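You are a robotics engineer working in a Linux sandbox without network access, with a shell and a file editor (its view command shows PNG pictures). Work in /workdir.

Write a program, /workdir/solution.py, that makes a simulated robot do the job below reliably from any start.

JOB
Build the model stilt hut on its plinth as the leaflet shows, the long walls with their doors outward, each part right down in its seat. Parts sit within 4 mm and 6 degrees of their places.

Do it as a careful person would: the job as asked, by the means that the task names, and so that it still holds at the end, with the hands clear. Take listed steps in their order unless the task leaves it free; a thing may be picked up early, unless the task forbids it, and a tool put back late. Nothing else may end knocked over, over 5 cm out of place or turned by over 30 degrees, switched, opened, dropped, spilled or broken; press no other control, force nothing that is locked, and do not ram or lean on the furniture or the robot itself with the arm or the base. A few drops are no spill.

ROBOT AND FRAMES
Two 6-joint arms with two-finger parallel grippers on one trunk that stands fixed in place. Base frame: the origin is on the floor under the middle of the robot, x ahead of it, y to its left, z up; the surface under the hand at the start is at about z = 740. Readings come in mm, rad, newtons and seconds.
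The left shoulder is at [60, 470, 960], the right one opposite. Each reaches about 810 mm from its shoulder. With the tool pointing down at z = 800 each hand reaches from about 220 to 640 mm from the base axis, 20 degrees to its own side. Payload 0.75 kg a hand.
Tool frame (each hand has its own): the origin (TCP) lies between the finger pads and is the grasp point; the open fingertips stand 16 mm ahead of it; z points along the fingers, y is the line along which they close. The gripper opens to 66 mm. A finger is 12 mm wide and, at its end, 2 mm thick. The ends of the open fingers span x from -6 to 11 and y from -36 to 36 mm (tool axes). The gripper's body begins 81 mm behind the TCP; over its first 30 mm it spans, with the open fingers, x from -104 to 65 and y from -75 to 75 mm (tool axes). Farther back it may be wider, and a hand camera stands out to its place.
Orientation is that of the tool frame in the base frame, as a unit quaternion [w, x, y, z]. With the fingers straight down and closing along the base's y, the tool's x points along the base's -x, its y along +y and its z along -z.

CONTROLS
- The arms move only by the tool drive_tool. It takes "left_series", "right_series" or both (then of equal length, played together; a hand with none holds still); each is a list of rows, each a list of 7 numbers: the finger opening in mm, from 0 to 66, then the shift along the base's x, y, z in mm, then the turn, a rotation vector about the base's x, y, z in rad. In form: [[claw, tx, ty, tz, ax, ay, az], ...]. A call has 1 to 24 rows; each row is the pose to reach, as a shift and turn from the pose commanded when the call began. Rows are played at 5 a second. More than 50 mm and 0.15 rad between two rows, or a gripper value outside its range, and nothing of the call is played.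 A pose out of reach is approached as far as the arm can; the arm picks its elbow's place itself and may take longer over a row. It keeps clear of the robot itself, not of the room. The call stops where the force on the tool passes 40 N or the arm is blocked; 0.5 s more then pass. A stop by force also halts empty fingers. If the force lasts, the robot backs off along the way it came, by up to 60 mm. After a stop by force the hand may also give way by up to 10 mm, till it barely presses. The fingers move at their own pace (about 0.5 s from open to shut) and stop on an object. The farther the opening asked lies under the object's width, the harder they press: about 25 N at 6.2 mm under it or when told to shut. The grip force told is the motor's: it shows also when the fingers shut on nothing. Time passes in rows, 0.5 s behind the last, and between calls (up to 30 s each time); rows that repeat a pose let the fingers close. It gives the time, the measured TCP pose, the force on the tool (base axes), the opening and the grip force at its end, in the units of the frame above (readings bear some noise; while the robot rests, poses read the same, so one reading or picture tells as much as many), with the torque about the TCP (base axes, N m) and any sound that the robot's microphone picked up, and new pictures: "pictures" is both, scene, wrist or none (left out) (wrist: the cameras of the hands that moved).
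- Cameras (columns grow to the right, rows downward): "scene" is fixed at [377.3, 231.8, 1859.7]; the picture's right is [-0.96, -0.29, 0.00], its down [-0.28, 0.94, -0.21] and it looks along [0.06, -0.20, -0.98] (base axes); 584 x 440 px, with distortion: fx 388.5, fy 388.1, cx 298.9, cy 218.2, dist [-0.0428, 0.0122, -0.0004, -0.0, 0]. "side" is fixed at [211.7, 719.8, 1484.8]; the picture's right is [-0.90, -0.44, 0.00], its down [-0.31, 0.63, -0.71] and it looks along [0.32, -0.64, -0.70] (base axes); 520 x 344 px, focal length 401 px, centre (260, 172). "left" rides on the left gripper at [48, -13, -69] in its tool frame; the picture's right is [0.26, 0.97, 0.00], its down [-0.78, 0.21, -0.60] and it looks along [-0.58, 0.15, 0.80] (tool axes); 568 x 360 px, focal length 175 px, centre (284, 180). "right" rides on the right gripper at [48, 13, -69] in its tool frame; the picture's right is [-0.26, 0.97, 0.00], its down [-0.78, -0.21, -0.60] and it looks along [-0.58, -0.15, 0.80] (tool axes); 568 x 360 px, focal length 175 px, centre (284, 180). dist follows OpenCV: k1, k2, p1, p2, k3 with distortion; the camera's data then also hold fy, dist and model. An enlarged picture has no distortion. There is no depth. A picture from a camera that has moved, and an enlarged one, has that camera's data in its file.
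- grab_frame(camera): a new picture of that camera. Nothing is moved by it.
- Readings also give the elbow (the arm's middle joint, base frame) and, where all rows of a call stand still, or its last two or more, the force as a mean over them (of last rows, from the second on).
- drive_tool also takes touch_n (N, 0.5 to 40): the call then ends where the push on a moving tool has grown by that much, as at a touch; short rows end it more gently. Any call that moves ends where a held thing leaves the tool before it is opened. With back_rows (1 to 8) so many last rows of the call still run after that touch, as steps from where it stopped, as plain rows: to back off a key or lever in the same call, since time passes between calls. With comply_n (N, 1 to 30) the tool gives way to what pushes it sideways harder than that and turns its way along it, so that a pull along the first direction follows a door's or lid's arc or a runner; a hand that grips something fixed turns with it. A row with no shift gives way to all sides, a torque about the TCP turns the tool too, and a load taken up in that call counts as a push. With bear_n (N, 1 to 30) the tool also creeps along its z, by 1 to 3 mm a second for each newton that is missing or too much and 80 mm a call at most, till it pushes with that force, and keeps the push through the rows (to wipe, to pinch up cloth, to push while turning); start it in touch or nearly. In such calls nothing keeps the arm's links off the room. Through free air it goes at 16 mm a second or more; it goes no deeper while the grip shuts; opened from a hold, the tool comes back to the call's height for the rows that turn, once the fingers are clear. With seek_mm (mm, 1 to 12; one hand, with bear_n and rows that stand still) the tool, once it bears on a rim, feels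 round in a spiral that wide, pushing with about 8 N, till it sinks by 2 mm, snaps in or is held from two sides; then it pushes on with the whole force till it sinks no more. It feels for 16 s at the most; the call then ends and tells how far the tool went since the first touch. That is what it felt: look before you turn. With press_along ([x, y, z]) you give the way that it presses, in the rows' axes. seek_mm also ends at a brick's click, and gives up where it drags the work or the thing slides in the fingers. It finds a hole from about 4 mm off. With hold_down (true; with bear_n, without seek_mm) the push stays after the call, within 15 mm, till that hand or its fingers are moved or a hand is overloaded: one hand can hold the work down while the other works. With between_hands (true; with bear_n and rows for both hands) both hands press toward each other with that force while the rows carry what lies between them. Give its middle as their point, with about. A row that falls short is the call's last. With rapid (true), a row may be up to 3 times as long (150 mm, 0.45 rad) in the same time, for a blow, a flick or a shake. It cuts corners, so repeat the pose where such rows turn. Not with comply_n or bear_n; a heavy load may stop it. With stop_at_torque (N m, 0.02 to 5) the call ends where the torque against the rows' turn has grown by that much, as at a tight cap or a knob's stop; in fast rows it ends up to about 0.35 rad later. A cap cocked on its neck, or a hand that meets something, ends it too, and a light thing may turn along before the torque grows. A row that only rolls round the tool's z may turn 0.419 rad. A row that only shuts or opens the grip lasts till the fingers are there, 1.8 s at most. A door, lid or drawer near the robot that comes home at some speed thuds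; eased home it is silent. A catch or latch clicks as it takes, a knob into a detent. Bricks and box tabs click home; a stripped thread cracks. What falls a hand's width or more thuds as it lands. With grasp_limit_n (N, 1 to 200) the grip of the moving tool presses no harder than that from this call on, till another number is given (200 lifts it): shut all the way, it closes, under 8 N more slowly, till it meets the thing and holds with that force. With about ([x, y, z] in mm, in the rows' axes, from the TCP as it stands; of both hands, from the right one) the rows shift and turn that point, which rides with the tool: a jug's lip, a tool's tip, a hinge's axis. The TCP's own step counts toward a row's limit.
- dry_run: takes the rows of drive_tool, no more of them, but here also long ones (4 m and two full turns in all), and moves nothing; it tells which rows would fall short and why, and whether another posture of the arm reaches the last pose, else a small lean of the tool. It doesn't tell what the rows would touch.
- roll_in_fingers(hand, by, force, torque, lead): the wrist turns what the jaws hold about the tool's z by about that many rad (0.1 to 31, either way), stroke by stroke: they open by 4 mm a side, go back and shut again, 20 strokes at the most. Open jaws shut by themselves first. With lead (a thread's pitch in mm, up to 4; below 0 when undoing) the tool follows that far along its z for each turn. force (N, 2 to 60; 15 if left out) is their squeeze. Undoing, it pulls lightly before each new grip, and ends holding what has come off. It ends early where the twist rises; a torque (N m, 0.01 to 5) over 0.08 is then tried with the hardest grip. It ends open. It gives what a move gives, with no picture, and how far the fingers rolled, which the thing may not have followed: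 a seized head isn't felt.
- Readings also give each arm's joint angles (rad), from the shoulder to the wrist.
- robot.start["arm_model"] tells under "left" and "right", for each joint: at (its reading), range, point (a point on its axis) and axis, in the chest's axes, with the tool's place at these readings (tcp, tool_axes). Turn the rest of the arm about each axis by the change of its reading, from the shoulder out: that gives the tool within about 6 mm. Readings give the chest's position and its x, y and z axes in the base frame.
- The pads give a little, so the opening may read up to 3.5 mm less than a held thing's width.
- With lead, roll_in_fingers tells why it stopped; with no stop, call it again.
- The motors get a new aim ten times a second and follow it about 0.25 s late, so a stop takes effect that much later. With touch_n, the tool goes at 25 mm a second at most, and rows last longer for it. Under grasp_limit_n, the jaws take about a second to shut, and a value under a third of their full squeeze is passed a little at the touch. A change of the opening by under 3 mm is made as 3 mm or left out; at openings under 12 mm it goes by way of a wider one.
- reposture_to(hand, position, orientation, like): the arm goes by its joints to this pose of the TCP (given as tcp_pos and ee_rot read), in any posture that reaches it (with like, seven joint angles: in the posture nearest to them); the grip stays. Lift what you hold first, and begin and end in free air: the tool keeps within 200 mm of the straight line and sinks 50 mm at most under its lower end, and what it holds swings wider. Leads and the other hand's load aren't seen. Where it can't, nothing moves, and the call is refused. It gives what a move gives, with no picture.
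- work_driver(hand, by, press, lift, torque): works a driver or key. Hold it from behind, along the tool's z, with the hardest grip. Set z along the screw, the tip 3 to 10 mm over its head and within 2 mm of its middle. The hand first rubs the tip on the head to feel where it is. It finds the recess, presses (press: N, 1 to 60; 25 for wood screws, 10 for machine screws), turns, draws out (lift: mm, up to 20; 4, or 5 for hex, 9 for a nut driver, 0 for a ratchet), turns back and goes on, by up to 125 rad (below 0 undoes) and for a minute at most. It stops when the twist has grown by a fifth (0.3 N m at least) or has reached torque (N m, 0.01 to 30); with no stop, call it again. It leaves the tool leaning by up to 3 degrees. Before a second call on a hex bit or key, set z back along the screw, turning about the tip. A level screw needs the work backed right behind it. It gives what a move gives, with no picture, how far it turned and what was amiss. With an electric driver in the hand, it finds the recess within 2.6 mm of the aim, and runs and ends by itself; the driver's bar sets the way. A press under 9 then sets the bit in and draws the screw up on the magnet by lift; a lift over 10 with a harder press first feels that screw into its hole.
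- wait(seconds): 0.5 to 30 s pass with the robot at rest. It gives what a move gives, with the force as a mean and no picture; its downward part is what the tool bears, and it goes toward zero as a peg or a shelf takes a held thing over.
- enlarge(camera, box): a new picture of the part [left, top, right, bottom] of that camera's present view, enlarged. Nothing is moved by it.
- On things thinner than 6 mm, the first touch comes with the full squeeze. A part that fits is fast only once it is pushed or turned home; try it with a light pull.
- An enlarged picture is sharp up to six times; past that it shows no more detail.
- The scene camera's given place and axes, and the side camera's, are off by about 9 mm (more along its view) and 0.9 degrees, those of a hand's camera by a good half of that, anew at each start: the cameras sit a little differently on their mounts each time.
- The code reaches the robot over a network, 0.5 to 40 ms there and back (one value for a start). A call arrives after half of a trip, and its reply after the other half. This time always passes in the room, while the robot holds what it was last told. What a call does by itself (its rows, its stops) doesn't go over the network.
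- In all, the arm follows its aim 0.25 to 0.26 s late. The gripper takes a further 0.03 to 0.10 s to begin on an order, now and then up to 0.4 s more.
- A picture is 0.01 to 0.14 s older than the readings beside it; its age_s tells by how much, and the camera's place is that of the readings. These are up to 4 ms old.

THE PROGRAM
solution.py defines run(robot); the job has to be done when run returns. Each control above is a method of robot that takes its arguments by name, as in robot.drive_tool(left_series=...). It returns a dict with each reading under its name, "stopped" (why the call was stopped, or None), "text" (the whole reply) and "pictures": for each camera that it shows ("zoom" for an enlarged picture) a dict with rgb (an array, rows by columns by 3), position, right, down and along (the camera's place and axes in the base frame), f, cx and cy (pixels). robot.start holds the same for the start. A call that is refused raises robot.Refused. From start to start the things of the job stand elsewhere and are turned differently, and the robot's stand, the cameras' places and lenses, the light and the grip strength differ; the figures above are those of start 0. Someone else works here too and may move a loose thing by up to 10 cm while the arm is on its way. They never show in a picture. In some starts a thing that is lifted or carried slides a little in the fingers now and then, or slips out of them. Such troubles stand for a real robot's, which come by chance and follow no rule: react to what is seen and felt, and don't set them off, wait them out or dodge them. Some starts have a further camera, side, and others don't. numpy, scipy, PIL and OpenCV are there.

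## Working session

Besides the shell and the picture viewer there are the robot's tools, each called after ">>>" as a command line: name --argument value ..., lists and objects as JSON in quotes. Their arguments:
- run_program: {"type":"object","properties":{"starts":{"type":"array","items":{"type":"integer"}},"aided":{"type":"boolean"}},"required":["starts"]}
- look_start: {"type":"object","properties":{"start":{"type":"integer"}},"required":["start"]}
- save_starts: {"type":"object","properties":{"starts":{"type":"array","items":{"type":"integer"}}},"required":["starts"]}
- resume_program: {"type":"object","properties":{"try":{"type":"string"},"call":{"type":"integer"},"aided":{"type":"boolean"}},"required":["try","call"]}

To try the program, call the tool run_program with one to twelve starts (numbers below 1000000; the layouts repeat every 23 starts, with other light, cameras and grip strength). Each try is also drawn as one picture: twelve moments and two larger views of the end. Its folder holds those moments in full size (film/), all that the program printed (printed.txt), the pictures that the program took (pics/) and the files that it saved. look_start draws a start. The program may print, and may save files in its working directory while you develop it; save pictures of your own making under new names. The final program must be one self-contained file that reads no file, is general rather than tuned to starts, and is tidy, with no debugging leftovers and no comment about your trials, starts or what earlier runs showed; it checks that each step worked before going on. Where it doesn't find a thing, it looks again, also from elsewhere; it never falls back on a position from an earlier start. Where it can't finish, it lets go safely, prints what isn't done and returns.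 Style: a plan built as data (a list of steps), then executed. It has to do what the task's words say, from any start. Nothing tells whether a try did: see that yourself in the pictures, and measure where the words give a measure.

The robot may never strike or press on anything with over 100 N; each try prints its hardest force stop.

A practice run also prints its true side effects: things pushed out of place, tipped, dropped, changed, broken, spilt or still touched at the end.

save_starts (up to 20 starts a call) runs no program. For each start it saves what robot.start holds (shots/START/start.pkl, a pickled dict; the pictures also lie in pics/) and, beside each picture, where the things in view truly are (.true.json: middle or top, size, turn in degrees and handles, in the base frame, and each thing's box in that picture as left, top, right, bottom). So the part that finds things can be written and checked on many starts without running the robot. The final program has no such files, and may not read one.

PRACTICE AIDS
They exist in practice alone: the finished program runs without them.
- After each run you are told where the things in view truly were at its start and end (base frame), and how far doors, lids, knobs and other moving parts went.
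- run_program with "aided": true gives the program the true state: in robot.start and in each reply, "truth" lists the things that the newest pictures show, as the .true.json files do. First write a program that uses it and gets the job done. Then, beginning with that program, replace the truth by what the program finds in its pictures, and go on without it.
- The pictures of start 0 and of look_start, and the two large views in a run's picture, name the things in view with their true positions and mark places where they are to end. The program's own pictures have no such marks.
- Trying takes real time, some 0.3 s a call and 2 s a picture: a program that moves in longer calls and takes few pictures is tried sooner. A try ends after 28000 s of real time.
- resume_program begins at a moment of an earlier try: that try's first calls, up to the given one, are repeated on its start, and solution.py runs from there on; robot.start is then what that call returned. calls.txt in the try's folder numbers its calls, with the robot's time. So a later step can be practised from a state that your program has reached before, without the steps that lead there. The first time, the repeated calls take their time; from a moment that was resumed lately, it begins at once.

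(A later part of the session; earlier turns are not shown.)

```bash
cd /workdir; cat dev/m7_site.py dev/m8_plan.py
```

```text
from m6_arm import *
from tracing import note, show  # dev
# ---------------------------------------------------------------- what stands where


class Trouble(Exception):
    """Things aren't as they should be; the step has to begin again."""


def planar(body, shift, turn, rise=0.05, lean=0.05):
    """Covariance, in a body's own axes, of sliding and turning on a level surface."""
    axes = np.kron(np.eye(2), body.world[:3, :3])
    return axes.T @ spread(shift, turn, rise, lean) @ axes


def footprint(body):
    return cv2.convexHull(body.corners[:, :2].astype(np.float32))


class Site:
    """The table and the things on it, as the cameras show them."""

    def __init__(self, robot):
        self.robot, self.lenses = robot, robot.start["pictures"]
        self.scene = Frame(camera_pose(self.lenses["scene"]))
        self.table = Body("table", SHAPES["table"], upright(570, 0, TABLE_Z))
        self.things, self.refuted = [], []

    def named(self, *kinds):
        return [thing for thing in self.things if thing.name in kinds]

    @property
    def plinth(self):
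        return self.named("plinth")[0]

    def enlarge(self, camera, middle, zoom):
        size = np.array(self.lenses[camera]["rgb"].shape[1::-1])
        part = np.rint(size / zoom).astype(int)
        corner = np.clip(np.rint(middle - part / 2).astype(int), 0, size - part)
        return self.robot.enlarge(camera=camera, box=[*corner.tolist(), *(corner + part).tolist()])["pictures"]["zoom"]

    def panorama(self, camera, frame):
        """The tints of a sharp picture of as much of the table as a camera has in view."""
        whole = self.robot.grab_frame(camera=camera)["pictures"][camera]
        shot, distance = Shot(whole, frame), 1.1 * (frame.world[2, 3] - TABLE_Z)
        zoom = float(np.clip(distance / shot.f, 2, 3.5))
        area = [(x, y, 0) for x in range(-340, 341, 20) for y in range(-700, 701, 20)]
        wanted = shot.project(apply(self.table.world, area + [(x, y, 260) for x in (200, 280) for y in range(-300, 301, 20)]))
        pitch = 0.9 * shot.size / zoom
        wanted = wanted[shot.holds(wanted, 0.05 * shot.size * (frame is not self.scene))]
        cells = np.unique((wanted - wanted.min(0)) // pitch, axis=0)
        tiles = [self.enlarge(camera, wanted.min(0) + (cell + 0.5) * pitch, zoom) for cell in cells]
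        return Tints(Shot(stitch(whole, tiles), frame), distance)

    def spots(self, pitch, anywhere):
        """Points all over the table; if anywhere, also on the things that stand there."""
        spots = apply(self.table.world, [(x, y, 0) for x in range(-304, 305, pitch) for y in range(-604, 605, pitch)])
        if not anywhere:
            return spots
        relief = Relief([thing for thing in self.things if thing.name != "leaflet"])
        levels = [np.c_[spots[:, :2], relief.heights(spots, margin)] for margin in (0, 14)]
        return np.vstack([levels[0], levels[1][levels[1][:, 2] > levels[0][:, 2] + 8]])

    def rate(self, tints, body, shift=4.0, turn=6.0):
        """Fits a body to the picture and tells how well its edges and colours agree, up to 2."""
        others = [thing for thing in self.things if thing is not body] + [self.table]
        fit = Fit([(tints.shot, [body])], {body: planar(body, shift, turn)}, others).search((3.0,), 300, 150).settle((6, 3))
        stamp = Stamp(tints.shot, body, others)
        return (fit.support(body)[0] + float(stamp.scores(tints, stamp.anchor[None])[0])) * min(1.0, 0.3 + stamp.in_view)

    def lacking(self, kind):
        return KIT.get(kind, 1) - len(self.named(kind))

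    def find(self, tints, kind, anyhow=False, hidden_by=()):
        """Adds the missing things of a kind that the picture shows standing on the table or, if anyhow, resting in any way."""
        while self.lacking(kind):
            tints.cover(self.things + list(hidden_by))
            rests = RESTS[kind] if anyhow else [STANDING]
            spots = self.spots(8 if kind == "plinth" else 4, anyhow)
            places = likely_poses(tints, kind, rests, spots, 3 + 2 * len(rests) + 3 * self.lacking(kind))
            if not self.adopt(tints, kind, [Body(kind, SHAPES[kind], place) for place in places], 0.85):
                return

    def find_in_rack(self, tints):
        for rack in self.named("rack") if self.lacking("stilt") else ():
            tints.cover([])
            stilts = [Body("stilt", SHAPES["stilt"], pose((46 * i, 0, RACK_FLOOR)), rack) for i in range(-2, 3)]
            self.adopt(tints, "stilt", stilts, 0.7, shift=0.5, turn=0.1)

    def adopt(self, tints, kind, hopefuls, least, **freedom):
        """Takes the best rated of some bodies for real, as many as are missing; tells whether it took any."""
        rated = sorted(((self.rate(tints, body, **freedom), body) for body in hopefuls), key=lambda item: -item[0])
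        note(kind, [(round(r, 2), *b.world[:3, 3].round().astype(int).tolist(), round(lean_of(b.world) / DEG)) for r, b in rated[:self.lacking(kind) + 2]])  # dev
        before = len(self.things)
        for rating, body in rated:
            if rating > max(least, 0.7 * rated[0][0]) and self.lacking(kind) and not self.clashes(body):
                self.things.append(body)
                body.rating = rating  # dev
        return len(self.things) > before

    def clashes(self, body):
        """Whether a body would be where another one is, or where a closer look has shown none."""
        own, bottom = footprint(body), body.corners[:, 2].min()
        rivals = [other for other in self.things if not body.rides_on(other) and other.corners[:, 2].max() > bottom + 12]
        overlaps = (cv2.intersectConvexConvex(own, footprint(other))[0] / cv2.contourArea(own) for other in rivals)
        return (max(overlaps, default=0) > (0.15 if bottom < TABLE_Z + 10 else 0.6)
                or any(other.name == body.name and norm(other.corners[0] - body.corners[0]) < 5 for other in self.refuted))

    def forget(self, body):
        self.things = [thing for thing in self.things if not thing.rides_on(body)]

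    def check(self, tints):
        """Forgets the things off the plinth that the picture doesn't bear out."""
        tints.cover([])
        for thing in [thing for thing in self.things if thing.name != "leaflet" and not thing.rides_on(self.plinth)]:
            rating = self.rate(tints, thing, *((0.5, 0.1) if thing.parent else ()))
            if rating < (0.6 if thing.parent else 0.85):
                note("  gone", thing.name, thing.world[:3, 3], rating)  # dev
                self.forget(thing)

    def complete(self, tints, hidden_by=()):
        """Looks for all that is missing; tells whether every part is known."""
        self.find(tints, "rack", False, hidden_by)
        self.find_in_rack(tints)
        for kind in KIT:
            self.find(tints, kind, True, hidden_by)
        show("review", Fit([(tints.shot, self.things + [self.table])], {}).settle((3,)))  # dev
        return not any(map(self.lacking, KIT))

    def find_leaflet(self, shot):
        """Tries the stand all along the back of the table and keeps the place where its rim shows best."""
        leaflet = Body("leaflet", SHAPES["leaflet"], self.table.world @ upright(90, 0, 0))
        corners = leaflet.shape.solids[0].corners[[0, 3, 7, 4]]
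        rim = np.concatenate([np.linspace(a, b, 40)[2:-2] for a, b in zip(corners, np.roll(corners, -1, 0))]).reshape(4, -1, 3)
        places = [self.table.world @ upright(x, y, 0, yaw * DEG)
                  for x in range(20, 170, 5) for y in range(-250, 251, 6) for yaw in range(-6, 7, 2)]
        pixels = shot.project(np.einsum("nij,skj->nski", np.array(places), np.c_["-1", rim, np.ones((4, 36, 1))])[..., :3])
        across = unit(pixels[:, :, -1:] - pixels[:, :, :1])[..., ::-1] * (1, -1)
        slopes = [look_up(image, pixels.reshape(len(places), -1, 2)).reshape(-1, 4, 36, 3) for image in shot.slope(3.0)[:2]]
        change = np.linalg.norm(slopes[0] * across[..., :1] + slopes[1] * across[..., 1:], axis=-1)
        scores = np.sqrt((change / (change + 0.1)).mean(2) + 0.05).sum(1)
        results = []
        for i in np.argsort(-scores)[:12]:
            leaflet.local = places[i]
            fit = Fit([(shot, [leaflet])], {leaflet: planar(leaflet, 4, 1)}, self.things + [self.table]).settle((8, 4))
            results.append((fit.support(leaflet)[0] + scores[i], leaflet.local))
        note("leaflet", [(round(float(r), 2), *m[:2, 3].round().tolist()) for r, m in results[:5]])  # dev
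        leaflet.local = max(results, key=lambda item: item[0])[1]
        self.things.append(leaflet)

    def level_camera(self, shot):
        """Corrects the scene camera's height and lean by the known sizes of the things, which all stand on the table."""
        things = [thing for thing in self.things if thing.name != "leaflet"]
        free = {thing: planar(thing, 15, 2) for thing in things if thing.parent is None}
        free[self.scene] = planar(self.scene, 0.1, 0.01, 10, 0.7)
        Fit([(shot, things)], free, self.things + [self.table]).settle((6, 3, 3))

    def first_survey(self):
        tints = self.panorama("scene", self.scene)
        self.table.local = tints.table_pose()
        for kind in ("plinth", "rack"):
            self.find(tints, kind)
        if self.lacking("plinth"):
            raise Trouble("the plinth isn't to be seen")
        self.level_camera(tints.shot)
        self.table.local = tints.table_pose()
        self.find_leaflet(tints.shot)
        self.find_in_rack(tints)
        for kind in KIT:
            if kind != "stilt":
                self.find(tints, kind)
        self.level_camera(tints.shot)
        self.table.local = tints.table_pose()
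        show("survey", Fit([(tints.shot, self.things + [self.table])], {}).settle((3,)))  # dev

    def hand_shot(self, arm, target=None, zoom=1.0):
        """A picture from a hand's camera, enlarged round a point if one is given."""
        if target is None:
            return Shot(self.robot.grab_frame(camera=arm.name)["pictures"][arm.name], arm.camera)
        middle = Shot(self.lenses[arm.name], arm.camera).project(target)
        return Shot(self.enlarge(arm.name, middle, zoom), arm.camera)

    def sight_fingers(self, arm):
        """Finds how the camera sits on the hand from the outline of the fingers."""
        shot = self.hand_shot(arm, apply(arm.hand.world, (0, 0, 0)), 2.0)
        free = {arm.camera: arm.truth.doubt(None) + spread(0.3, 0.1)}
        fit = Fit([(shot, arm.fingers)], free, [self.table]).search((12.0, 6.0, 3.0)).settle((8, 4, 3))
        support = fit.support(*arm.fingers)[0]
        show("fingers", fit)  # dev
        if support > 0.6:
            arm.truth.learn(None, *fit.evidence(arm.camera, spread(0.15, 0.1)))
        arm.update()
        return support > 0.6

    def sight_room(self, arm):
        """Finds where a hand truly is from the things that its camera sees."""
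        shot, best = self.hand_shot(arm), (0.0, None)
        things, doubt = [thing for thing in self.things if thing.name != "leaflet"], arm.truth.doubt(arm.q) + spread(1, 0.3)
        given, random = arm.camera.world, np.random.default_rng(1)
        for attempt in range(8):
            shot.frame = Frame(given @ nudge(random.multivariate_normal(np.zeros(6), doubt) * (attempt > 0)))
            fit = Fit([(shot, things)], {shot.frame: doubt}, self.things + arm.fingers + [self.table])
            support, count = fit.search((8.0, 5.0, 3.0)).settle((10, 4, 3)).support(*things)
            if support > best[0] and count > 60:
                best = support, fit.evidence(shot.frame, spread(0.4, 0.08))
            if best[0] > 0.68:
                break
        show("room", fit)  # dev
        note("room", attempt, round(best[0], 2), best[1] and twist_between(given, best[1][0]) * [1, 1, 1, 57, 57, 57])  # dev
        if best[0] > 0.55:
            arm.truth.learn(arm.q, *best[1])
        arm.update()
        return best[0] > 0.55
from m7_site import *
# ---------------------------------------------------------------- room for the hand

FINGER_RINGS = [(16, -2.6, 7.3, 0.2, 1.75), (-24, -16.1, 16.5, 0.2, 19.5), (-52, -27, 27, 0.2, 29), (-78, -25, 25, 0.2, 39)]
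REACH = 597.0
SPARE_ANGLE = np.array([0.07, 0.04, 0.07, 0.07, 0.07, 0.07])


def skin(x0, x1, y0, y1, z0, z1, pitch):
    """Points all over a box."""
    lines = [np.linspace(a, b, math.ceil(abs(b - a) / pitch) + 1) for a, b in ((x0, x1), (y0, y1), (z0, z1))]
    points = np.stack(np.meshgrid(*lines), -1).reshape(-1, 3)
    on_face = ((points == (x0, y0, z0)) | (points == (x1, y1, z1)))[:, :2 + (z0 != z1)]
    return points[on_face.any(1)]


def finger_points():
    rings, heights = np.array(FINGER_RINGS[::-1]), (16, 13, 9, 5, 0, -5, -11, -17, -24, -31, -38, -45, -52, -60, -69, -78)
    one = np.vstack([skin(*(np.interp(z, rings[:, 0], column) for column in rings.T[1:]), z, z, 6 - z / 12) for z in heights])
    return np.vstack([one, one * (1, -1, 1)])


def palm_points(side):
    boxes = [(-32, 28, -79, 79, -108, -78), (28, 64, -13 * side - 13, -13 * side + 13, -97, -70),
             (-112, -58, -27, 27, -139, -99), (-58, 22, -34, 34, -139, -108), (-34, 34, -38, 38, -235, -139)]
    return np.vstack([skin(*b, 16 if b[5] > -139 else 25) for b in boxes])


FINGER_POINTS, PALM_POINTS = finger_points(), {side: palm_points(side) for side in BOTH}


def placed_fingers(tools, openings):
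    apart = np.sign(FINGER_POINTS[:, 1:2]) * (np.reshape(openings, (-1, 1)) / 2 * tools[:, :3, 1])[:, None]
    return placed(tools, FINGER_POINTS) + apart


def forearms(arm, tools):
    """Points along the forearm for each tool pose."""
    wrist, lift = tools[:, :3, 3] - HAND_LENGTH * tools[:, :3, 2], arm.truth.joints(tools)[:, 1:2]
    outward, (a, _, b) = unit((wrist - arm.shoulder[:3, 3]) * (1, 1, 0)), UPPER_ARM
    elbow = arm.shoulder[:3, 3] + outward * (a * np.cos(lift) + b * np.sin(lift)) + UP * (b * np.cos(lift) - a * np.sin(lift))
    return np.linspace(wrist, elbow, 10, axis=1)


def hand_lift(relief, arm, tools, openings, margin):
    """By how much a hand has to rise from each pose to keep a margin from everything."""
    return np.max([relief.lift(placed_fingers(tools, openings), margin, 1.0), relief.lift(forearms(arm, tools), 44, 45),
                   relief.lift(placed(tools, PALM_POINTS[arm.side]), 8 if margin < 4 else 12, 2 + margin)], axis=0)


def strain(arm, tools):
    """The cost of tool poses to an arm: infinite out of reach, high near the ends of the joints' ranges."""
    q = arm.truth.joints(tools) + arm.truth.zero
    room = np.minimum(q - LOWEST, HIGHEST - q)
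    room[..., 4] = np.minimum(room[..., 4], q[..., 4] - 0.15)
    wrist = tools[..., :2, 3] - HAND_LENGTH * tools[..., :2, 2] - arm.shoulder[:2, 3]
    cost = 1.5 * np.exp(-np.maximum(room, 0) / 0.17).sum(-1) + 0.5 * (np.arccos(np.clip(-tools[..., 2, 2], -1, 1)) / (45 * DEG)) ** 2
    return np.where((room > SPARE_ANGLE).all(-1) & (np.linalg.norm(wrist, axis=-1) > 170), cost, np.inf)


def raised(tools, heights):
    tools = tools.copy()
    tools[..., 2, 3] += heights
    return tools


def lifted(arm, tool, height):
    """A tool pose raised, and drawn toward the shoulder as far as it takes to keep it in reach."""
    tool = raised(tool, height)
    wrist = tool[:3, 3] - HAND_LENGTH * tool[:3, 2] - arm.truth.shoulder[:3, 3]
    excess = norm(wrist[:2]) - math.sqrt(REACH ** 2 - wrist[2] ** 2)
    return shifted(tool, -max(excess, 0) * unit(wrist * (1, 1, 0)))


def rate_tools(arm, relief, tools, openings, rise, spare=0.0):
    """Costs of tool poses that the hand has to leave straight upward, and how far above each it may have to stay."""
    keys = np.round(np.c_[tools.reshape(-1, 16), openings] + 0.00123, 2)
    first, back = np.unique(keys, axis=0, return_index=True, return_inverse=True)[1:]
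    tools, openings, back = tools[first], np.minimum(openings[first], WIDEST), back.ravel()
    cost, lift = np.maximum(strain(arm, tools), strain(arm, raised(tools, rise))), np.zeros(len(tools))
    rows = np.flatnonzero(np.isfinite(cost))
    extra = np.full(len(tools), np.inf)
    for margin, penalty in ((2, 1.2), (4, 0.4), (7, 0.0)):
        needed = np.maximum(hand_lift(relief, arm, tools[rows], openings[rows], margin), 0)
        rows, needed = rows[needed <= spare], needed[needed <= spare]
        price = penalty + 0.5 * (needed > 0) + 1.5 * needed / max(spare, 1)
        better = price < extra[rows]
        extra[rows[better]], lift[rows[better]] = price[better], needed[better]
    return (cost + extra)[back], lift[back]


# ---------------------------------------------------------------- grasps

TILTS = np.array([0, 12, 23, 32, 40, 46, 51, 57]) * DEG
PAD = np.array([(2.35 + x - 0.06 * (16 - z), 0, z) for z in np.arange(-5, 16, 2.0) for x in np.arange(-11, 12, 2.0)
                if abs(x) < 5 + 0.28 * (16 - z)])
TIP, PAD_MIDDLE = np.array([2.35, 0, 16]), np.array([1.5, 0, 7])


def grip(axis, x, y, z, yaw=0.0):
    """A box of a part whose two faces across this axis take the finger pads."""
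    low, high = np.array([(-r, r) if np.isscalar(r) else r for r in (x, y, z)], float).T
    return upright(0, 0, 0, yaw) @ pose((low + high) / 2), (high - low) / 2, axis


GRIPS = dict(
    stilt=[grip(1, 5.6, 6.95, (22, 66), i * 15 * DEG) for i in range(12)],
    flag=[grip(1, 5.6, 6.9, (22, 60), i * 15 * DEG) for i in range(12)],
    beam=[grip(0, 8.95, 45, (0, BEAM_TOP))] + [grip(2, 8.95, y, (0, BEAM_TOP)) for y in (22, (34, 56.6), (-56.6, -34))],
    deck=[grip(1, 60, 28.15, (0, DECK_TOP))],
    wall=[grip(1, 29, 7.05, (0, WALL_TOP))] + [grip(2, x, 7.05, (0, WALL_TOP)) for x in (22, (34, 53.9), (-53.9, -34))]
    + [grip(1, x, (-7.05, 10.55), (0, 46)) for x in ((42, 53.9), (-53.9, -42))],
    end=[grip(axis, 6.95, 20.65, (0, 49)) for axis in range(3)],
    railing=[grip(0, 5.85, 45, (24.1, 31.8)), grip(2, 5.85, 45, (0, 31.8)), grip(0, 8, 45, (0, 7.6))],
    roof=[grip(1, 27.6, 6.8, (33.9, 44.4)), grip(0, 27.85, 14, (0, 29)), grip(2, 27.6, 6.8, (0, 44.4))],
    boat=[grip(1, 20, 13, (0, 14.1)), grip(0, 13.8, 7.8, (14.1, 23.2)), grip(2, 13.8, 7.8, (0, 23.2))],
    stairs=[grip(0, 15, (-13, 30.2), (0, 29.6)), grip(0, 15, (4.5, 30.2), (20, 49.3))]
    + [grip(1, 15, (-30.2 + 8.66 * i, 30.2), (9.87 * i, 9.87 * (i + 1))) for i in (2, 3, 4)])


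def poses_of(positions, rotations):
    poses = np.tile(np.eye(4), (len(positions), 1, 1))
    poses[:, :3, :3], poses[:, :3, 3] = rotations, positions
    return poses


def on_faces(kind, rest, centre, half, axis):
    """Tool poses with the pads on two faces of a resting part, with their widths and costs."""
    level = unit(np.cross(centre[:3, axis], UP))
    length, height = abs(level @ centre[:3, :3]) @ half, abs(centre[2, :3]) @ half
    bites = sorted({min(bite, 2 * height - 1.2) for bite in (9, 15, 24, 38)})
    steps = np.linspace(-1, 1, 2 * int(length // 11) + 1) * (length - 7) * (length >= 11)
    for tilt, way in itertools.product(np.union1d(-TILTS, TILTS), BOTH):
        closing = way * centre[:3, axis]
        ahead = math.sin(tilt) * level + math.cos(tilt) * np.cross(centre[:3, axis], level)
        rotation = np.array([np.cross(closing, ahead), closing, ahead]).T
        lowest = (rotation @ TIP)[2] - 5 * abs(rotation[2, 0])
        spots = np.array([centre[:3, 3] + (step - rotation @ (2, 0, 8) @ level) * level + (height - bite - lowest) * UP
                          for step in steps for bite in bites])
        tools = poses_of(spots - np.outer((spots - centre[:3, 3]) @ closing, closing), rotation)
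        pads = placed(tools, PAD)
        on = (abs(placed(inverse(centre), pads)) <= half + 1e-6).all(-1)
        area = 4.0 * on.sum(1)
        touch = (pads * on[..., None]).sum(1) / (on.sum(1)[:, None] + 1e-9)
        lever = np.linalg.norm(touch - apply(rest, SHAPES[kind].centre), axis=1)
        cost = 70 / (area + 1) + (lever / 36) ** 2
        yield tools[area > 30], np.full(len(tools), 2 * half[axis])[area > 30], cost[area > 30]


def clear_of_itself(kind, place, tools, openings):
    """Whether the hand can come down on a part at a place and leave it upward, for tool poses in the part's frame."""
    part, tools = Body(kind, SHAPES[kind], place), place @ tools
    relief = Relief([part], np.rint(part.middle[:2] - 120), (240, 240))
    return (relief.lift(placed_fingers(tools, openings), 0, 0.5) < 0) & (relief.lift(placed(tools, PALM_POINTS[1]), 8, 4) < 0)


class Grasps:
    """Ways to hold a part: tool poses in its frame, widths, costs and the tool poses in which the fingers close."""

    def __init__(self, kind, tools, widths, costs, entries=None):
        self.kind, self.tools, self.widths, self.costs = kind, tools, widths, costs
        self.entries = tools if entries is None else entries

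    @classmethod
    def of(cls, kind, rests, slant=0.2):
        """The grasps from above on a part in any of these resting poses, on faces that slant no more than so much."""
        found = [(inverse(rest) @ tools, widths, costs) for rest in rests for centre, half, axis in GRIPS[kind]
                 if abs((rest @ centre)[2, axis]) < slant for tools, widths, costs in on_faces(kind, rest, rest @ centre, half, axis)]
        return cls(kind, *(np.concatenate(column) for column in zip((np.zeros((0, 4, 4)), [], []), *found)))

    def __len__(self):
        return len(self.tools)

    def some(self, rows):
        return Grasps(self.kind, self.tools[rows], self.widths[rows], self.costs[rows], self.entries[rows])

    def priced(self, extra):
        return Grasps(self.kind, self.tools, self.widths, self.costs + extra, self.entries).some(np.isfinite(extra))

    def varied(self):
        """The cheapest grasp of each orientation."""
        order = np.argsort(self.costs)
        firsts = np.unique(np.round(self.tools[order, :3, :3] + 0.00123, 2), axis=0, return_index=True)[1]
        return self.some(order[np.sort(firsts)[:60]])

    def suited(self, rest, slant=0.2):
        """Those that can take the part or put it down in this resting pose."""
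        heights = (rest @ self.tools)[:, 2]
        level = self.some((abs(heights[:, 1]) < slant) & (heights[:, 2] < -math.cos(62 * DEG)))
        return level.some(clear_of_itself(self.kind, rest, level.tools, level.widths + 2.4))

    def leaned(self, place, angle):
        """The narrow ones, begun with the hand leaning across the part, which then tips into the closing fingers."""
        narrow = self.some(self.widths < 30)
        tools = place @ narrow.tools
        turned = np.array([rot(angle * unit(np.cross(tool[:3, 1], UP))) @ tool[:3, :3] for tool in tools]).reshape(-1, 3, 3)
        entries = inverse(place) @ poses_of(tools[:, :3, 3] + (tools[:, :3, :3] - turned) @ PAD_MIDDLE, turned)
        leaned = Grasps(self.kind, narrow.tools, narrow.widths, narrow.costs + 1 + 5 * abs(angle), entries)
        return leaned.some(clear_of_itself(self.kind, place, entries, narrow.widths + 9))


POINTINGS = np.array([rot_z(heading * DEG) @ rot_y(math.pi - tilt * DEG) @ rot_z(roll * DEG) for tilt in (0, 15, 28, 40)
                      for heading in range(0, 360, 20 if tilt else 360) for roll in range(0, 360, 30)])


def pointing_at(point):
    """Tool poses of many orientations with the shut fingertips at a point."""
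    return poses_of(point - POINTINGS @ TIP, POINTINGS)
```

```bash
cd /workdir; cat dev/m9_hand.py dev/m10_build.py
```

```text
from m8_plan import *
# ---------------------------------------------------------------- what one hand can do


PAD_MIDDLE = np.array([1.5, 0, 7])


class Trouble(Exception):
    """Things aren't as they should be; the step has to begin again."""


def eased(first, last, rows):
    """So many steps between two sets of joint angles, shorter ones at both ends."""
    steps = np.minimum(np.minimum(np.arange(1, rows + 3), np.arange(rows + 2, 0, -1)), 3)
    return list(first + np.outer(np.cumsum(steps) / steps.sum(), last - first))


class Hand(Arm):
    def __init__(self, site, name):
        super().__init__(site.robot, name)
        self.site, self.held = site, None
        self.parking = self.aimed((80, 250, 1080), -85, 0, 0)

    def aimed(self, position, heading, tilt, roll):
        """A tool pose given for the left hand, in degrees, mirrored for the right one."""
        s = self.side
        return pose(np.multiply(position, (1, s, 1)), rot_z(s * heading * DEG) @ rot_y(math.pi - tilt * DEG) @ rot_z(s * roll * DEG))

    def relief(self, *without):
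        return Relief([thing for thing in self.site.things if thing is not self.held and thing not in without] + [PLATFORM])

    def intrusion(self, relief, tools, margin):
        """By how much the hand and what it holds would have to rise to be clear at each pose."""
        need = relief.hand_lift(self, tools, np.full(len(tools), max(self.width, self.opening)), margin)
        if self.held:
            need = np.maximum(need, relief.lift(placed(tools @ self.held.local, self.held.shape.start), margin, 1.0))
        return need

    # ---- moving

    def crossing(self, first, last):
        tools = [self.kinematics.forward(q) for q in np.linspace(first, last, 9)]
        gaps = np.array([gap_between(a, b) for a, b in zip(tools, tools[1:])])
        pace = max(np.linalg.norm(gaps[:, :3], axis=1).max() / 42, np.linalg.norm(gaps[:, 3:], axis=1).max() / 0.125)
        return eased(first, last, math.ceil(8 * pace))

    def route(self, goal):
        """Joint angles that lead up, across and down to a pose, no higher than it takes to clear everything."""
        relief, ends = self.relief(), (self.hand.world, goal)
        for level in np.arange(min(end[2, 3] for end in ends), 1150, 12):
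            rises = [np.linspace(0, h, math.ceil(h / 14) + 1) for h in (max(level - end[2, 3], 0) for end in ends)]
            up, down = (np.array([lifted(self, end, h) for h in rise]) for end, rise in zip(ends, rises))
            first, last = (np.clip(self.joints(leg), LOWEST, HIGHEST) for leg in (up, down))
            across = self.crossing(first[-1], last[-1])
            tools = np.array([self.truth.tool(q) for q in np.linspace(first[-1], last[-1], 2 * len(across))])
            drawn_in = [tool for leg in (up, down) for tool in leg if norm(tool[:2, 3] - leg[0, :2, 3]) > 2]
            if (self.intrusion(relief, tools, 12).max() < -8
                    and (not drawn_in or self.intrusion(relief, np.array(drawn_in), 2).max() < 0)):
                return [*first[1:], *first[1:][-1:], *across, *last[1:][-1:], *last[-2::-1]]
        raise Trouble("there is no free way for the hand")

    def travel(self, goal):
        path, self.bias = self.route(goal), np.eye(4)
        if self.follow(path, hold=1):
            raise Trouble("the hand was stopped on its way")

    def move(self, goal, pace=8.0, learn=True):
        """Moves the tool along a straight line, by so many mm a row."""
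        start = self.hand.world
        gap = gap_between(start, goal)
        count = math.ceil(max(norm(gap[:3]) / pace, norm(gap[3:]) / 0.05, 0.1))
        return self.follow([self.joints(blend(start, goal, (i + 1) / count)) for i in range(count)], learn)

    def care(self, points):
        """How much each shift and turn of the tool matters when these points of it have to meet their places."""
        return 1 / np.array([0.4, 0.4, 1.2, 0.7 * DEG, 0.7 * DEG, min(0.8 * DEG, 0.8 / (norm(points[0] - points[-1]) + 1))])

    def miss(self, goal, points):
        return np.linalg.norm((apply(goal, points) - apply(self.hand.world, points))[:, :2], axis=1).max()

    def hover(self, goal, points, within, tries=4):
        """Creeps down to a pose till some points of the tool lie near enough to their places sideways."""
        while tries:
            above = self.hand.world[2, 3] - goal[2, 3]
            if self.miss(goal, points) < within and -1.5 < above < 1.5:
                return
            tries -= above < 5
            if self.creep(raised(goal, 0.45 * above * (above > 5)), points.mean(0), self.care(points)):
                raise Trouble("the hand was stopped")
            if above > 5 and self.hand.world[2, 3] - goal[2, 3] > 0.85 * above:
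                tries -= 1
            note("  hover", self.miss(goal, points), self.hand.world[2, 3] - goal[2, 3])  # dev

    def lower(self, goal, points, past=0.0, push=6.5):
        """Goes down in short steps to a pose or so far past it; tells how far above it the hand has come to rest."""
        above = aim = self.hand.world[2, 3] - goal[2, 3]
        while above > 0.7 - past and above - aim < push and aim > -past - 3.5:
            aim = max(min(aim, above) - 3.0, min(-past, aim - 1.5))
            stopped = self.creep(raised(goal, aim), points.mean(0), self.care(points) * (1, 1, 2, 1, 1, 1), learn=False)
            above = self.hand.world[2, 3] - goal[2, 3]
            note("  lower", aim, apply(self.hand.world, points.mean(0)) - apply(goal, points.mean(0)), gap_between(goal, self.hand.world)[3:] / DEG, np.array(self.reply[self.name + "_contact_force"]), stopped)  # dev
            if stopped:
                break
        return above

    def relax(self):
        """Stops pushing on what the hand touches."""
        self.send([self.q + self.slack.lead(0)])

    def set_opening(self, opening):
        self.opening = float(np.clip(opening, 0, WIDEST))
        self.send([self.kinematics.backward(inverse(self.shoulder) @ self.command)] * 2)

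    def park(self):
        if norm(self.hand.world[:3, 3] - self.parking[:3, 3]) > 60:
            self.travel(self.parking)

    # ---- looking

    def look(self, point, sought, *doubts):
        """Corrects the poses of the hand and the things near a point, of the sought one within the first doubt that will do.

        Tells how well the sought one's edges agree."""
        site = self.site
        shots = [site.hand_shot(self), site.hand_shot(self, point, 2.2)]
        near = [thing for thing in site.things if thing.name != "leaflet"
                and norm(apply(thing.world, thing.shape.middle) - point) < 170 + thing.shape.radius]
        others = site.things + self.fingers + [site.table]
        free = {self.hand: spread(1.2, 0.3)}
        for thing in near:
            if thing is sought:
                continue
            if thing.parent is None:
                free[thing] = planar(thing, 1.0, 0.3) if thing.name == "plinth" else planar(thing, 2.0, 2.0)
            elif thing is not self.held:
                thing.local, free[thing] = thing.home, spread(0.5, 0.5, 0.3, 0.6)
        known = [thing for thing in near if thing is not sought]
        if known:
            Fit([(shots[0], known)], free, others).settle((6,))
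        given, best = sought.local, (-1.0,)
        for doubt in doubts:
            sought.local = given
            alone = Fit([(shot, [sought]) for shot in shots], {sought: doubt}, others, 3.0)
            support = alone.search((4.0, 2.0), 400, 200).settle((5, 3)).support(sought)[0]
            note("  alone", support, twist_between(given, sought.local) * [1, 1, 1, 57, 57, 57])  # dev
            if support > best[0] + 0.06:
                best = support, sought.local, doubt
        sought.local = given
        fit = Fit([(shot, near) for shot in shots], {**free, sought: best[2]}, others)
        sought.local = best[1]
        fit.settle((4, 3))
        show("look", fit)  # dev
        seen, sought.doubt = self.hand.local, fit.covariance(sought)
        self.truth.learn(self.q, self.camera.world, fit.covariance(self.hand) + spread(0.7, 0.15))
        self.bias = inverse(self.truth.tool(self.q)) @ seen
        self.update()
        note("  look", sought.name, np.array(fit.support(sought)), "all", np.array(fit.support(*near)), "bias", twist_between(np.eye(4), self.bias) * [1, 1, 1, 57, 57, 57], "sd", np.sqrt(np.diag(fit.covariance(sought))) * [1, 1, 1, 57, 57, 57])  # dev
        return fit.support(sought)[0]

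    def plain_view(self, tool):
        """A pose near this one in which the held part stands out well against what lies behind it."""
        part, site = self.held, self.site
        tools = np.array([lifted(self, shifted(tool, (x, y, 0)), z) for z in (0, 25) for x in (0, -24, 24) for y in (0, -24, 24)])
        fair = np.isfinite(strain(self, tools)) & (self.intrusion(self.relief(), tools, 7) < 0)
        shot = Shot(site.lenses[self.name], self.camera)
        outline = Outline(shot, [part], self.fingers)
        pixels = np.vstack([outline.pixel + step * outline.across for step in (-7, -3, 3, 7)])
        best = np.inf, tools[0]
        for option in tools[fair]:
            shot.frame = Frame(option @ self.camera.local)
            behind = Hits(shot, [thing for thing in site.things if thing is not part], pixels).material
            alike = (behind != UNKNOWN) & (abs(PALETTE[behind] - PALETTE[part.shape.solids[0].material]).max(1) < 40)
            best = min(best, (alike.mean() + 0.0005 * norm(option[:3, 3] - tool[:3, 3]), option), key=lambda item: item[0])
        return best[1]

    # ---- taking and putting

    def free_opening(self, relief, tool, width, most):
        """The widest opening up to so much over a width at which the fingers keep clear at a pose."""
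        for extra in np.arange(most, 5, -2.0):
            opening = min(width + extra, WIDEST)
            if relief.lift(placed_fingers(tool[None], [opening]), 3, 0.0)[0] < 0:
                return opening
        return min(width + 5, WIDEST)

    def pick(self, part, grasp, width):
        relief = self.relief(part)
        self.opening = self.free_opening(relief, part.world @ grasp, width, 21)
        top = apply(part.world, part.shape.corners)[:, 2].max()
        over = top - placed_fingers((part.world @ grasp)[None], [width])[0, :, 2].min()
        self.travel(lifted(self, part.world @ grasp, over + 22))
        for doubt, height in ((planar(part, 5, 6), over + 6), (planar(part, 1.5, 2), min(over, 7))):
            if self.look(apply(part.world @ grasp, PAD_MIDDLE), part, doubt if part.parent is None else spread(0.7, 0.7)) < 0.5:
                raise Trouble(f"the {part.name} isn't where it was")
            self.hover(raised(part.world @ grasp, height), PAD_MIDDLE[None], 1.5)
        goal = part.world @ grasp
        if self.lower(goal, PAD_MIDDLE[None]) > 3:
            raise Trouble(f"the fingers don't get down to the {part.name}")
        self.set_opening(0)
        off = twist_between(goal, self.hand.world) * (1, 0, 1, 0, 1, 0)
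        note("  gripped", self.width, width, off)  # dev
        if not -4.5 < self.width - width < 2:
            raise Trouble(f"the fingers don't hold the {part.name}")
        self.held, part.parent, part.local = part, self.hand, inverse(grasp @ nudge(off))
        part.doubt = self.play(0.7, 1.5, 0.3, 0.6)
        self.move(raised(self.hand.world, 20), 5.0, learn=False)

    def play(self, shift, turn, across=0.1, askew=0.2):
        """The covariance of the held part's pose if it slides and turns so much between the pads."""
        sizes = [shift, across, shift, askew * DEG, turn * DEG, askew * DEG]
        return carried(np.diag(np.square(sizes)), inverse(self.held.local) @ pose(PAD_MIDDLE))

    def holding(self, place):
        """The tool pose that puts the held part at a place."""
        return place @ inverse(self.held.local)

    def check_hold(self, *doubts):
        """Finds how the part sits in the fingers now, within its known doubt or these further ones."""
        part = self.held
        point = apply(part.world, part.shape.middle * (1, 1, 0.3))
        if self.width < 3 or self.look(point, part, *(part.doubt + doubt for doubt in doubts)) < 0.45:
            raise Trouble(f"the {part.name} has slipped")
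        note("  in hand", twist_between(part.was, part.local) * [1, 1, 1, 57, 57, 57])  # dev

    def align(self, aim, feet, depth, within):
        """Brings the held part just over the mouth of its place, which aim tells, as the pictures show it."""
        self.travel(self.plain_view(lifted(self, self.holding(raised(aim(), depth)), 16)))
        self.check_hold(self.play(0.1, 0.2), self.play(4, 10))
        self.move(lifted(self, self.holding(raised(aim(), depth)), 12), 5.0)
        self.hover(self.holding(raised(aim(), depth + 6)), apply(self.held.local, feet), 2 * within, 2)
        self.check_hold(self.play(0.05, 0.1, 0.03, 0.05))
        self.hover(self.holding(raised(aim(), depth + 2.2)), apply(self.held.local, feet), within)
        return aim()

    def release(self, width):
        part = self.held
        self.relax()
        self.set_opening(self.free_opening(self.relief(), self.hand.world, width, 17))
        part.attach(None)
        self.held = None
        top = apply(part.world, part.shape.corners)[:, 2].max()
        over = top - placed_fingers(self.hand.world[None], [width])[0, :, 2].min()
        self.move(lifted(self, self.hand.world, over + 8), 5.0, learn=False)
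from m9_hand import *
import collections
# ---------------------------------------------------------------- choosing how to carry a part

Carry = collections.namedtuple("Carry", "cost hand part grasp width place lift seat")
NO_CARRY = Carry(np.inf, *[None] * 7)
RELAY_COST = 3.0


class Planner:
    def __init__(self, site, hands):
        self.site, self.hands, self.grasps = site, hands, {}
        self.random = np.random.default_rng(0)

    def grasps_of(self, kind):
        if kind not in self.grasps:
            self.grasps[kind] = Grasps(kind, STANDING[0])
        return self.grasps[kind]

    def pick_costs(self, hand, relief, place, grasps):
        return rate_tools(hand, relief, place @ grasps.tools, np.minimum(grasps.widths + 9, WIDEST), 30)[0]

    def seat_costs(self, hand, relief, seat, grasps):
        """For each grasp: the cost of seating a part with it, the variant of the seat, and the height to let go at."""
        tools = (self.site.plinth.world @ np.array(seat.variants))[:, None] @ grasps.tools
        openings = np.tile(np.minimum(grasps.widths + 5, WIDEST), len(tools))
        rated = rate_tools(hand, relief, tools.reshape(-1, 4, 4), openings, seat.depth + 12, seat.spare)
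        costs, lifts = (a.reshape(len(tools), -1) for a in rated)
        variants = costs.argmin(0)
        return costs.min(0), variants, lifts[variants, np.arange(len(variants))]

    def free_places(self, part, rest, count=6000):
        """Poses in which a part could rest on the table, well clear of all else."""
        x, y, yaw = self.random.uniform((-280, -420, -math.pi), (120, 420, math.pi), (count, 3)).T
        middle = apply(rest, part.shape.core) * (1, 1, 0) + (0, 0, TABLE_Z)
        places = np.array([upright(*spot) for spot in zip(x, y, 0 * x, yaw)]) @ shifted(rest, -middle)
        outline = placed(places, part.shape.start[::3])
        places, outline = self.site.table.world @ places, outline[..., 0].min(1)
        relief = Relief([thing for thing in self.site.things if thing is not part])
        clear = relief.heights(placed(places, part.shape.start), 12).max(1) < TABLE_Z + 1
        return places[clear & (outline > SHAPES["table"].low[0] + 12)][:1200]

    def best_at(self, places, options, rough):
        """For each place, the cheapest of some (hand, relief, grasps) options there: its cost, option and grasp."""
        best = np.full((3, len(places)), np.inf)
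        for i, (hand, relief, grasps) in enumerate(options):
            tools = places[:, None] @ grasps.tools
            costs = strain(hand, tools) + grasps.costs
            if not rough:
                rows = np.nonzero(np.isfinite(costs) & (costs <= np.sort(costs, axis=1)[:, :6][:, -1:]))
                costs[:] = np.inf
                costs[rows] = grasps.costs[rows[1]] + rate_tools(hand, relief, tools[rows], np.minimum(grasps.widths[rows[1]] + 9, WIDEST), 30)[0]
            better = costs.min(1) < best[0]
            best[:, better] = np.array([costs.min(1), np.full(len(places), i), costs.argmin(1)])[:, better]
        return best

    def relay(self, part, takes, gives):
        """The best carry that puts a part down where a hand can take it again for its seat."""
        places = self.free_places(part, STANDING[0])
        rough = self.best_at(places, takes, True)[0] + self.best_at(places, gives, True)[0]
        places = places[np.argsort(rough)[:min(150, np.isfinite(rough).sum())]]
        if not len(places):
            return NO_CARRY
        first, second = self.best_at(places, takes, False), self.best_at(places, gives, False)
        i = np.argmin(first[0] + second[0])
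        if np.isinf(first[0, i] + second[0, i]):
            return NO_CARRY
        (hand, _, grasps), g = takes[int(first[1, i])], int(first[2, i])
        return Carry(first[0, i] + second[0, i], hand, part, grasps.tools[g], grasps.widths[g], places[i], 0.0, None)

    def next_carry(self, seat, parts):
        """The best next carry toward filling a seat with one of these parts."""
        grasps, best, relays = self.grasps_of(seat.kind), NO_CARRY, []
        seated = {hand: self.seat_costs(hand, hand.relief(), seat, grasps) for hand in self.hands}
        for part in parts:
            relief = self.hands[0].relief(part)
            picks = {hand: self.pick_costs(hand, relief, part.world, grasps) for hand in self.hands}
            for hand, (costs, variants, lifts) in seated.items():
                costs = costs + picks[hand] + grasps.costs
                g = costs.argmin()
                if costs[g] < best.cost:
                    best = Carry(costs[g], hand, part, grasps.tools[g], grasps.widths[g], seat.variants[variants[g]], lifts[g], seat)
            takes = [(hand, relief, grasps.varied(picks[hand])) for hand in self.hands if np.isfinite(picks[hand]).any()]
            gives = [(hand, relief, grasps.varied(seated[hand][0])) for hand in self.hands if np.isfinite(seated[hand][0]).any()]
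            if takes and gives:
                relays.append((sum(min(g.costs.min() for _, _, g in side) for side in (takes, gives)), part, takes, gives))
        for least, part, takes, gives in sorted(relays, key=lambda item: item[0]):
            if least + RELAY_COST < best.cost:
                carry = self.relay(part, takes, gives)
                best = min(best, carry._replace(cost=carry.cost + RELAY_COST), key=lambda c: c.cost)
        return best


# ---------------------------------------------------------------- the job

TOUR = [((380, 300, 960), -30, 0, 0), ((420, 120, 950), -45, 25, 80), ((470, 200, 960), 0, 30, -100),
        ((400, 60, 950), -80, 30, 0), ((450, 250, 950), -20, 20, 160)]


class Builder:
    def __init__(self, robot):
        self.site = Site(robot)
        self.hands = [Hand(self.site, name) for name in ("left", "right")]
        self.planner, self.stages = Planner(self.site, self.hands), leaflet_stages()

    def survey(self):
        for hand in self.hands:
            hand.repost(hand.joints(hand.parking))
        self.site.first_survey()

    def calibrate(self, hand):
        self.clear_for(hand)
        hand.travel(hand.aimed((400, 330, 1000), -20, 0, 0))
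        for opening in (30, WIDEST):
            hand.set_opening(opening)
            self.site.sight_fingers(hand)
        for view in TOUR:
            hand.travel(hand.aimed(*view))
            self.site.sight_room(hand)

    def clear_for(self, hand):
        for other in self.hands:
            if other is not hand:
                other.park()

    def loose(self, kind):
        return [part for part in self.site.named(kind) if part.parent is not self.site.plinth]

    def guided(self, seat, place):
        """A seat's place, shifted and turned as the parts that guide it are seen to stand."""
        if not seat.guides:
            return self.site.plinth.world @ place
        given = np.array([(x, y, place[2, 3] + seat.depth) for _, (x, y) in seat.guides])
        seen = np.array([apply(guide.part.local @ inverse(guide.part.home), point) for (guide, _), point in zip(seat.guides, given)])
        turn = rot_z(math.asin(np.cross(unit(given[1] - given[0]), unit(seen[1] - seen[0]))[2]))
        return self.site.plinth.world @ pose((seen.mean(0) - turn @ given.mean(0)) * (1, 1, 0), turn) @ place

    def put_down(self, carry):
        hand, part = carry.hand, carry.part
        feet = np.zeros((1, 3))
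        hand.align(lambda: carry.place, feet, 0, 2.5)
        above = hand.lower(hand.holding(carry.place), apply(part.local, feet), 1.5)
        note("  rests", above)  # dev
        hand.release(carry.width)
        part.local = carry.place
        hand.look(apply(part.world, part.shape.middle), part, planar(part, 3, 3))

    def insert(self, carry):
        hand, part, seat = carry.hand, carry.part, carry.seat
        feet = np.array([apply(inverse(carry.place), (x, y, carry.place[2, 3])) for _, (x, y) in seat.guides] or [(0, 0, 0)])
        aim = lambda: self.guided(seat, carry.place)
        for attempt in range(6):
            place = hand.align(aim, feet, seat.depth, 0.8)
            above = hand.lower(hand.holding(raised(place, carry.lift)), apply(part.local, feet), 0 if carry.lift else 1.5) + carry.lift
            note("  rests", above)  # dev
            if above < carry.lift + 2:
                break
            hand.look(apply(place, (0, 0, 10)), part, part.doubt + hand.play(1, 3))  # dev
            note("  stuck at", gap_between(aim(), part.world) * [1, 1, 1, 57, 57, 57])  # dev
            hand.move(hand.holding(raised(place, seat.depth + 10)), 4.0, learn=False)
            part.doubt = part.doubt + hand.play(1, 3)
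        else:
            raise Trouble("stuck")
        hand.release(carry.width)
        part.parent, part.local, part.home, seat.part = self.site.plinth, carry.place, carry.place, part
        support = hand.look(apply(place, part.shape.middle), part, spread(0.7, 0.7, 1, 1), spread(1, 1.5, 6, 4))
        note("  seated", support, twist_between(part.home, part.local) * [1, 1, 1, 57, 57, 57])  # dev

    def fill(self, stage):
        seat = max((seat for seat in stage if seat.part is None), key=lambda seat: (self.site.plinth.world @ seat.place)[0, 3])
        while seat.part is None:
            carry = self.planner.next_carry(seat, self.loose(seat.kind))
            if not np.isfinite(carry.cost):
                raise Trouble("no way")
            hand, part = carry.hand, carry.part
            note("==", seat.label, "" if carry.seat else "RELAY", hand.name, "cost", carry.cost, "lift", carry.lift, "tilt", lean_of(-(carry.grasp)) / DEG, "at", carry.grasp[:3, 3], "t", hand.reply["t"])  # dev
            self.clear_for(hand)
            hand.pick(part, carry.grasp, carry.width)
            part.was = part.local  # dev
            (self.insert if carry.seat else self.put_down)(carry)


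def make_plan(builder):
    plan = [("survey", builder.survey, ())] + [("calibrate", builder.calibrate, (hand,)) for hand in builder.hands]
    return plan + [(seat.kind, builder.fill, (stage,)) for stage in builder.stages for seat in stage]
```

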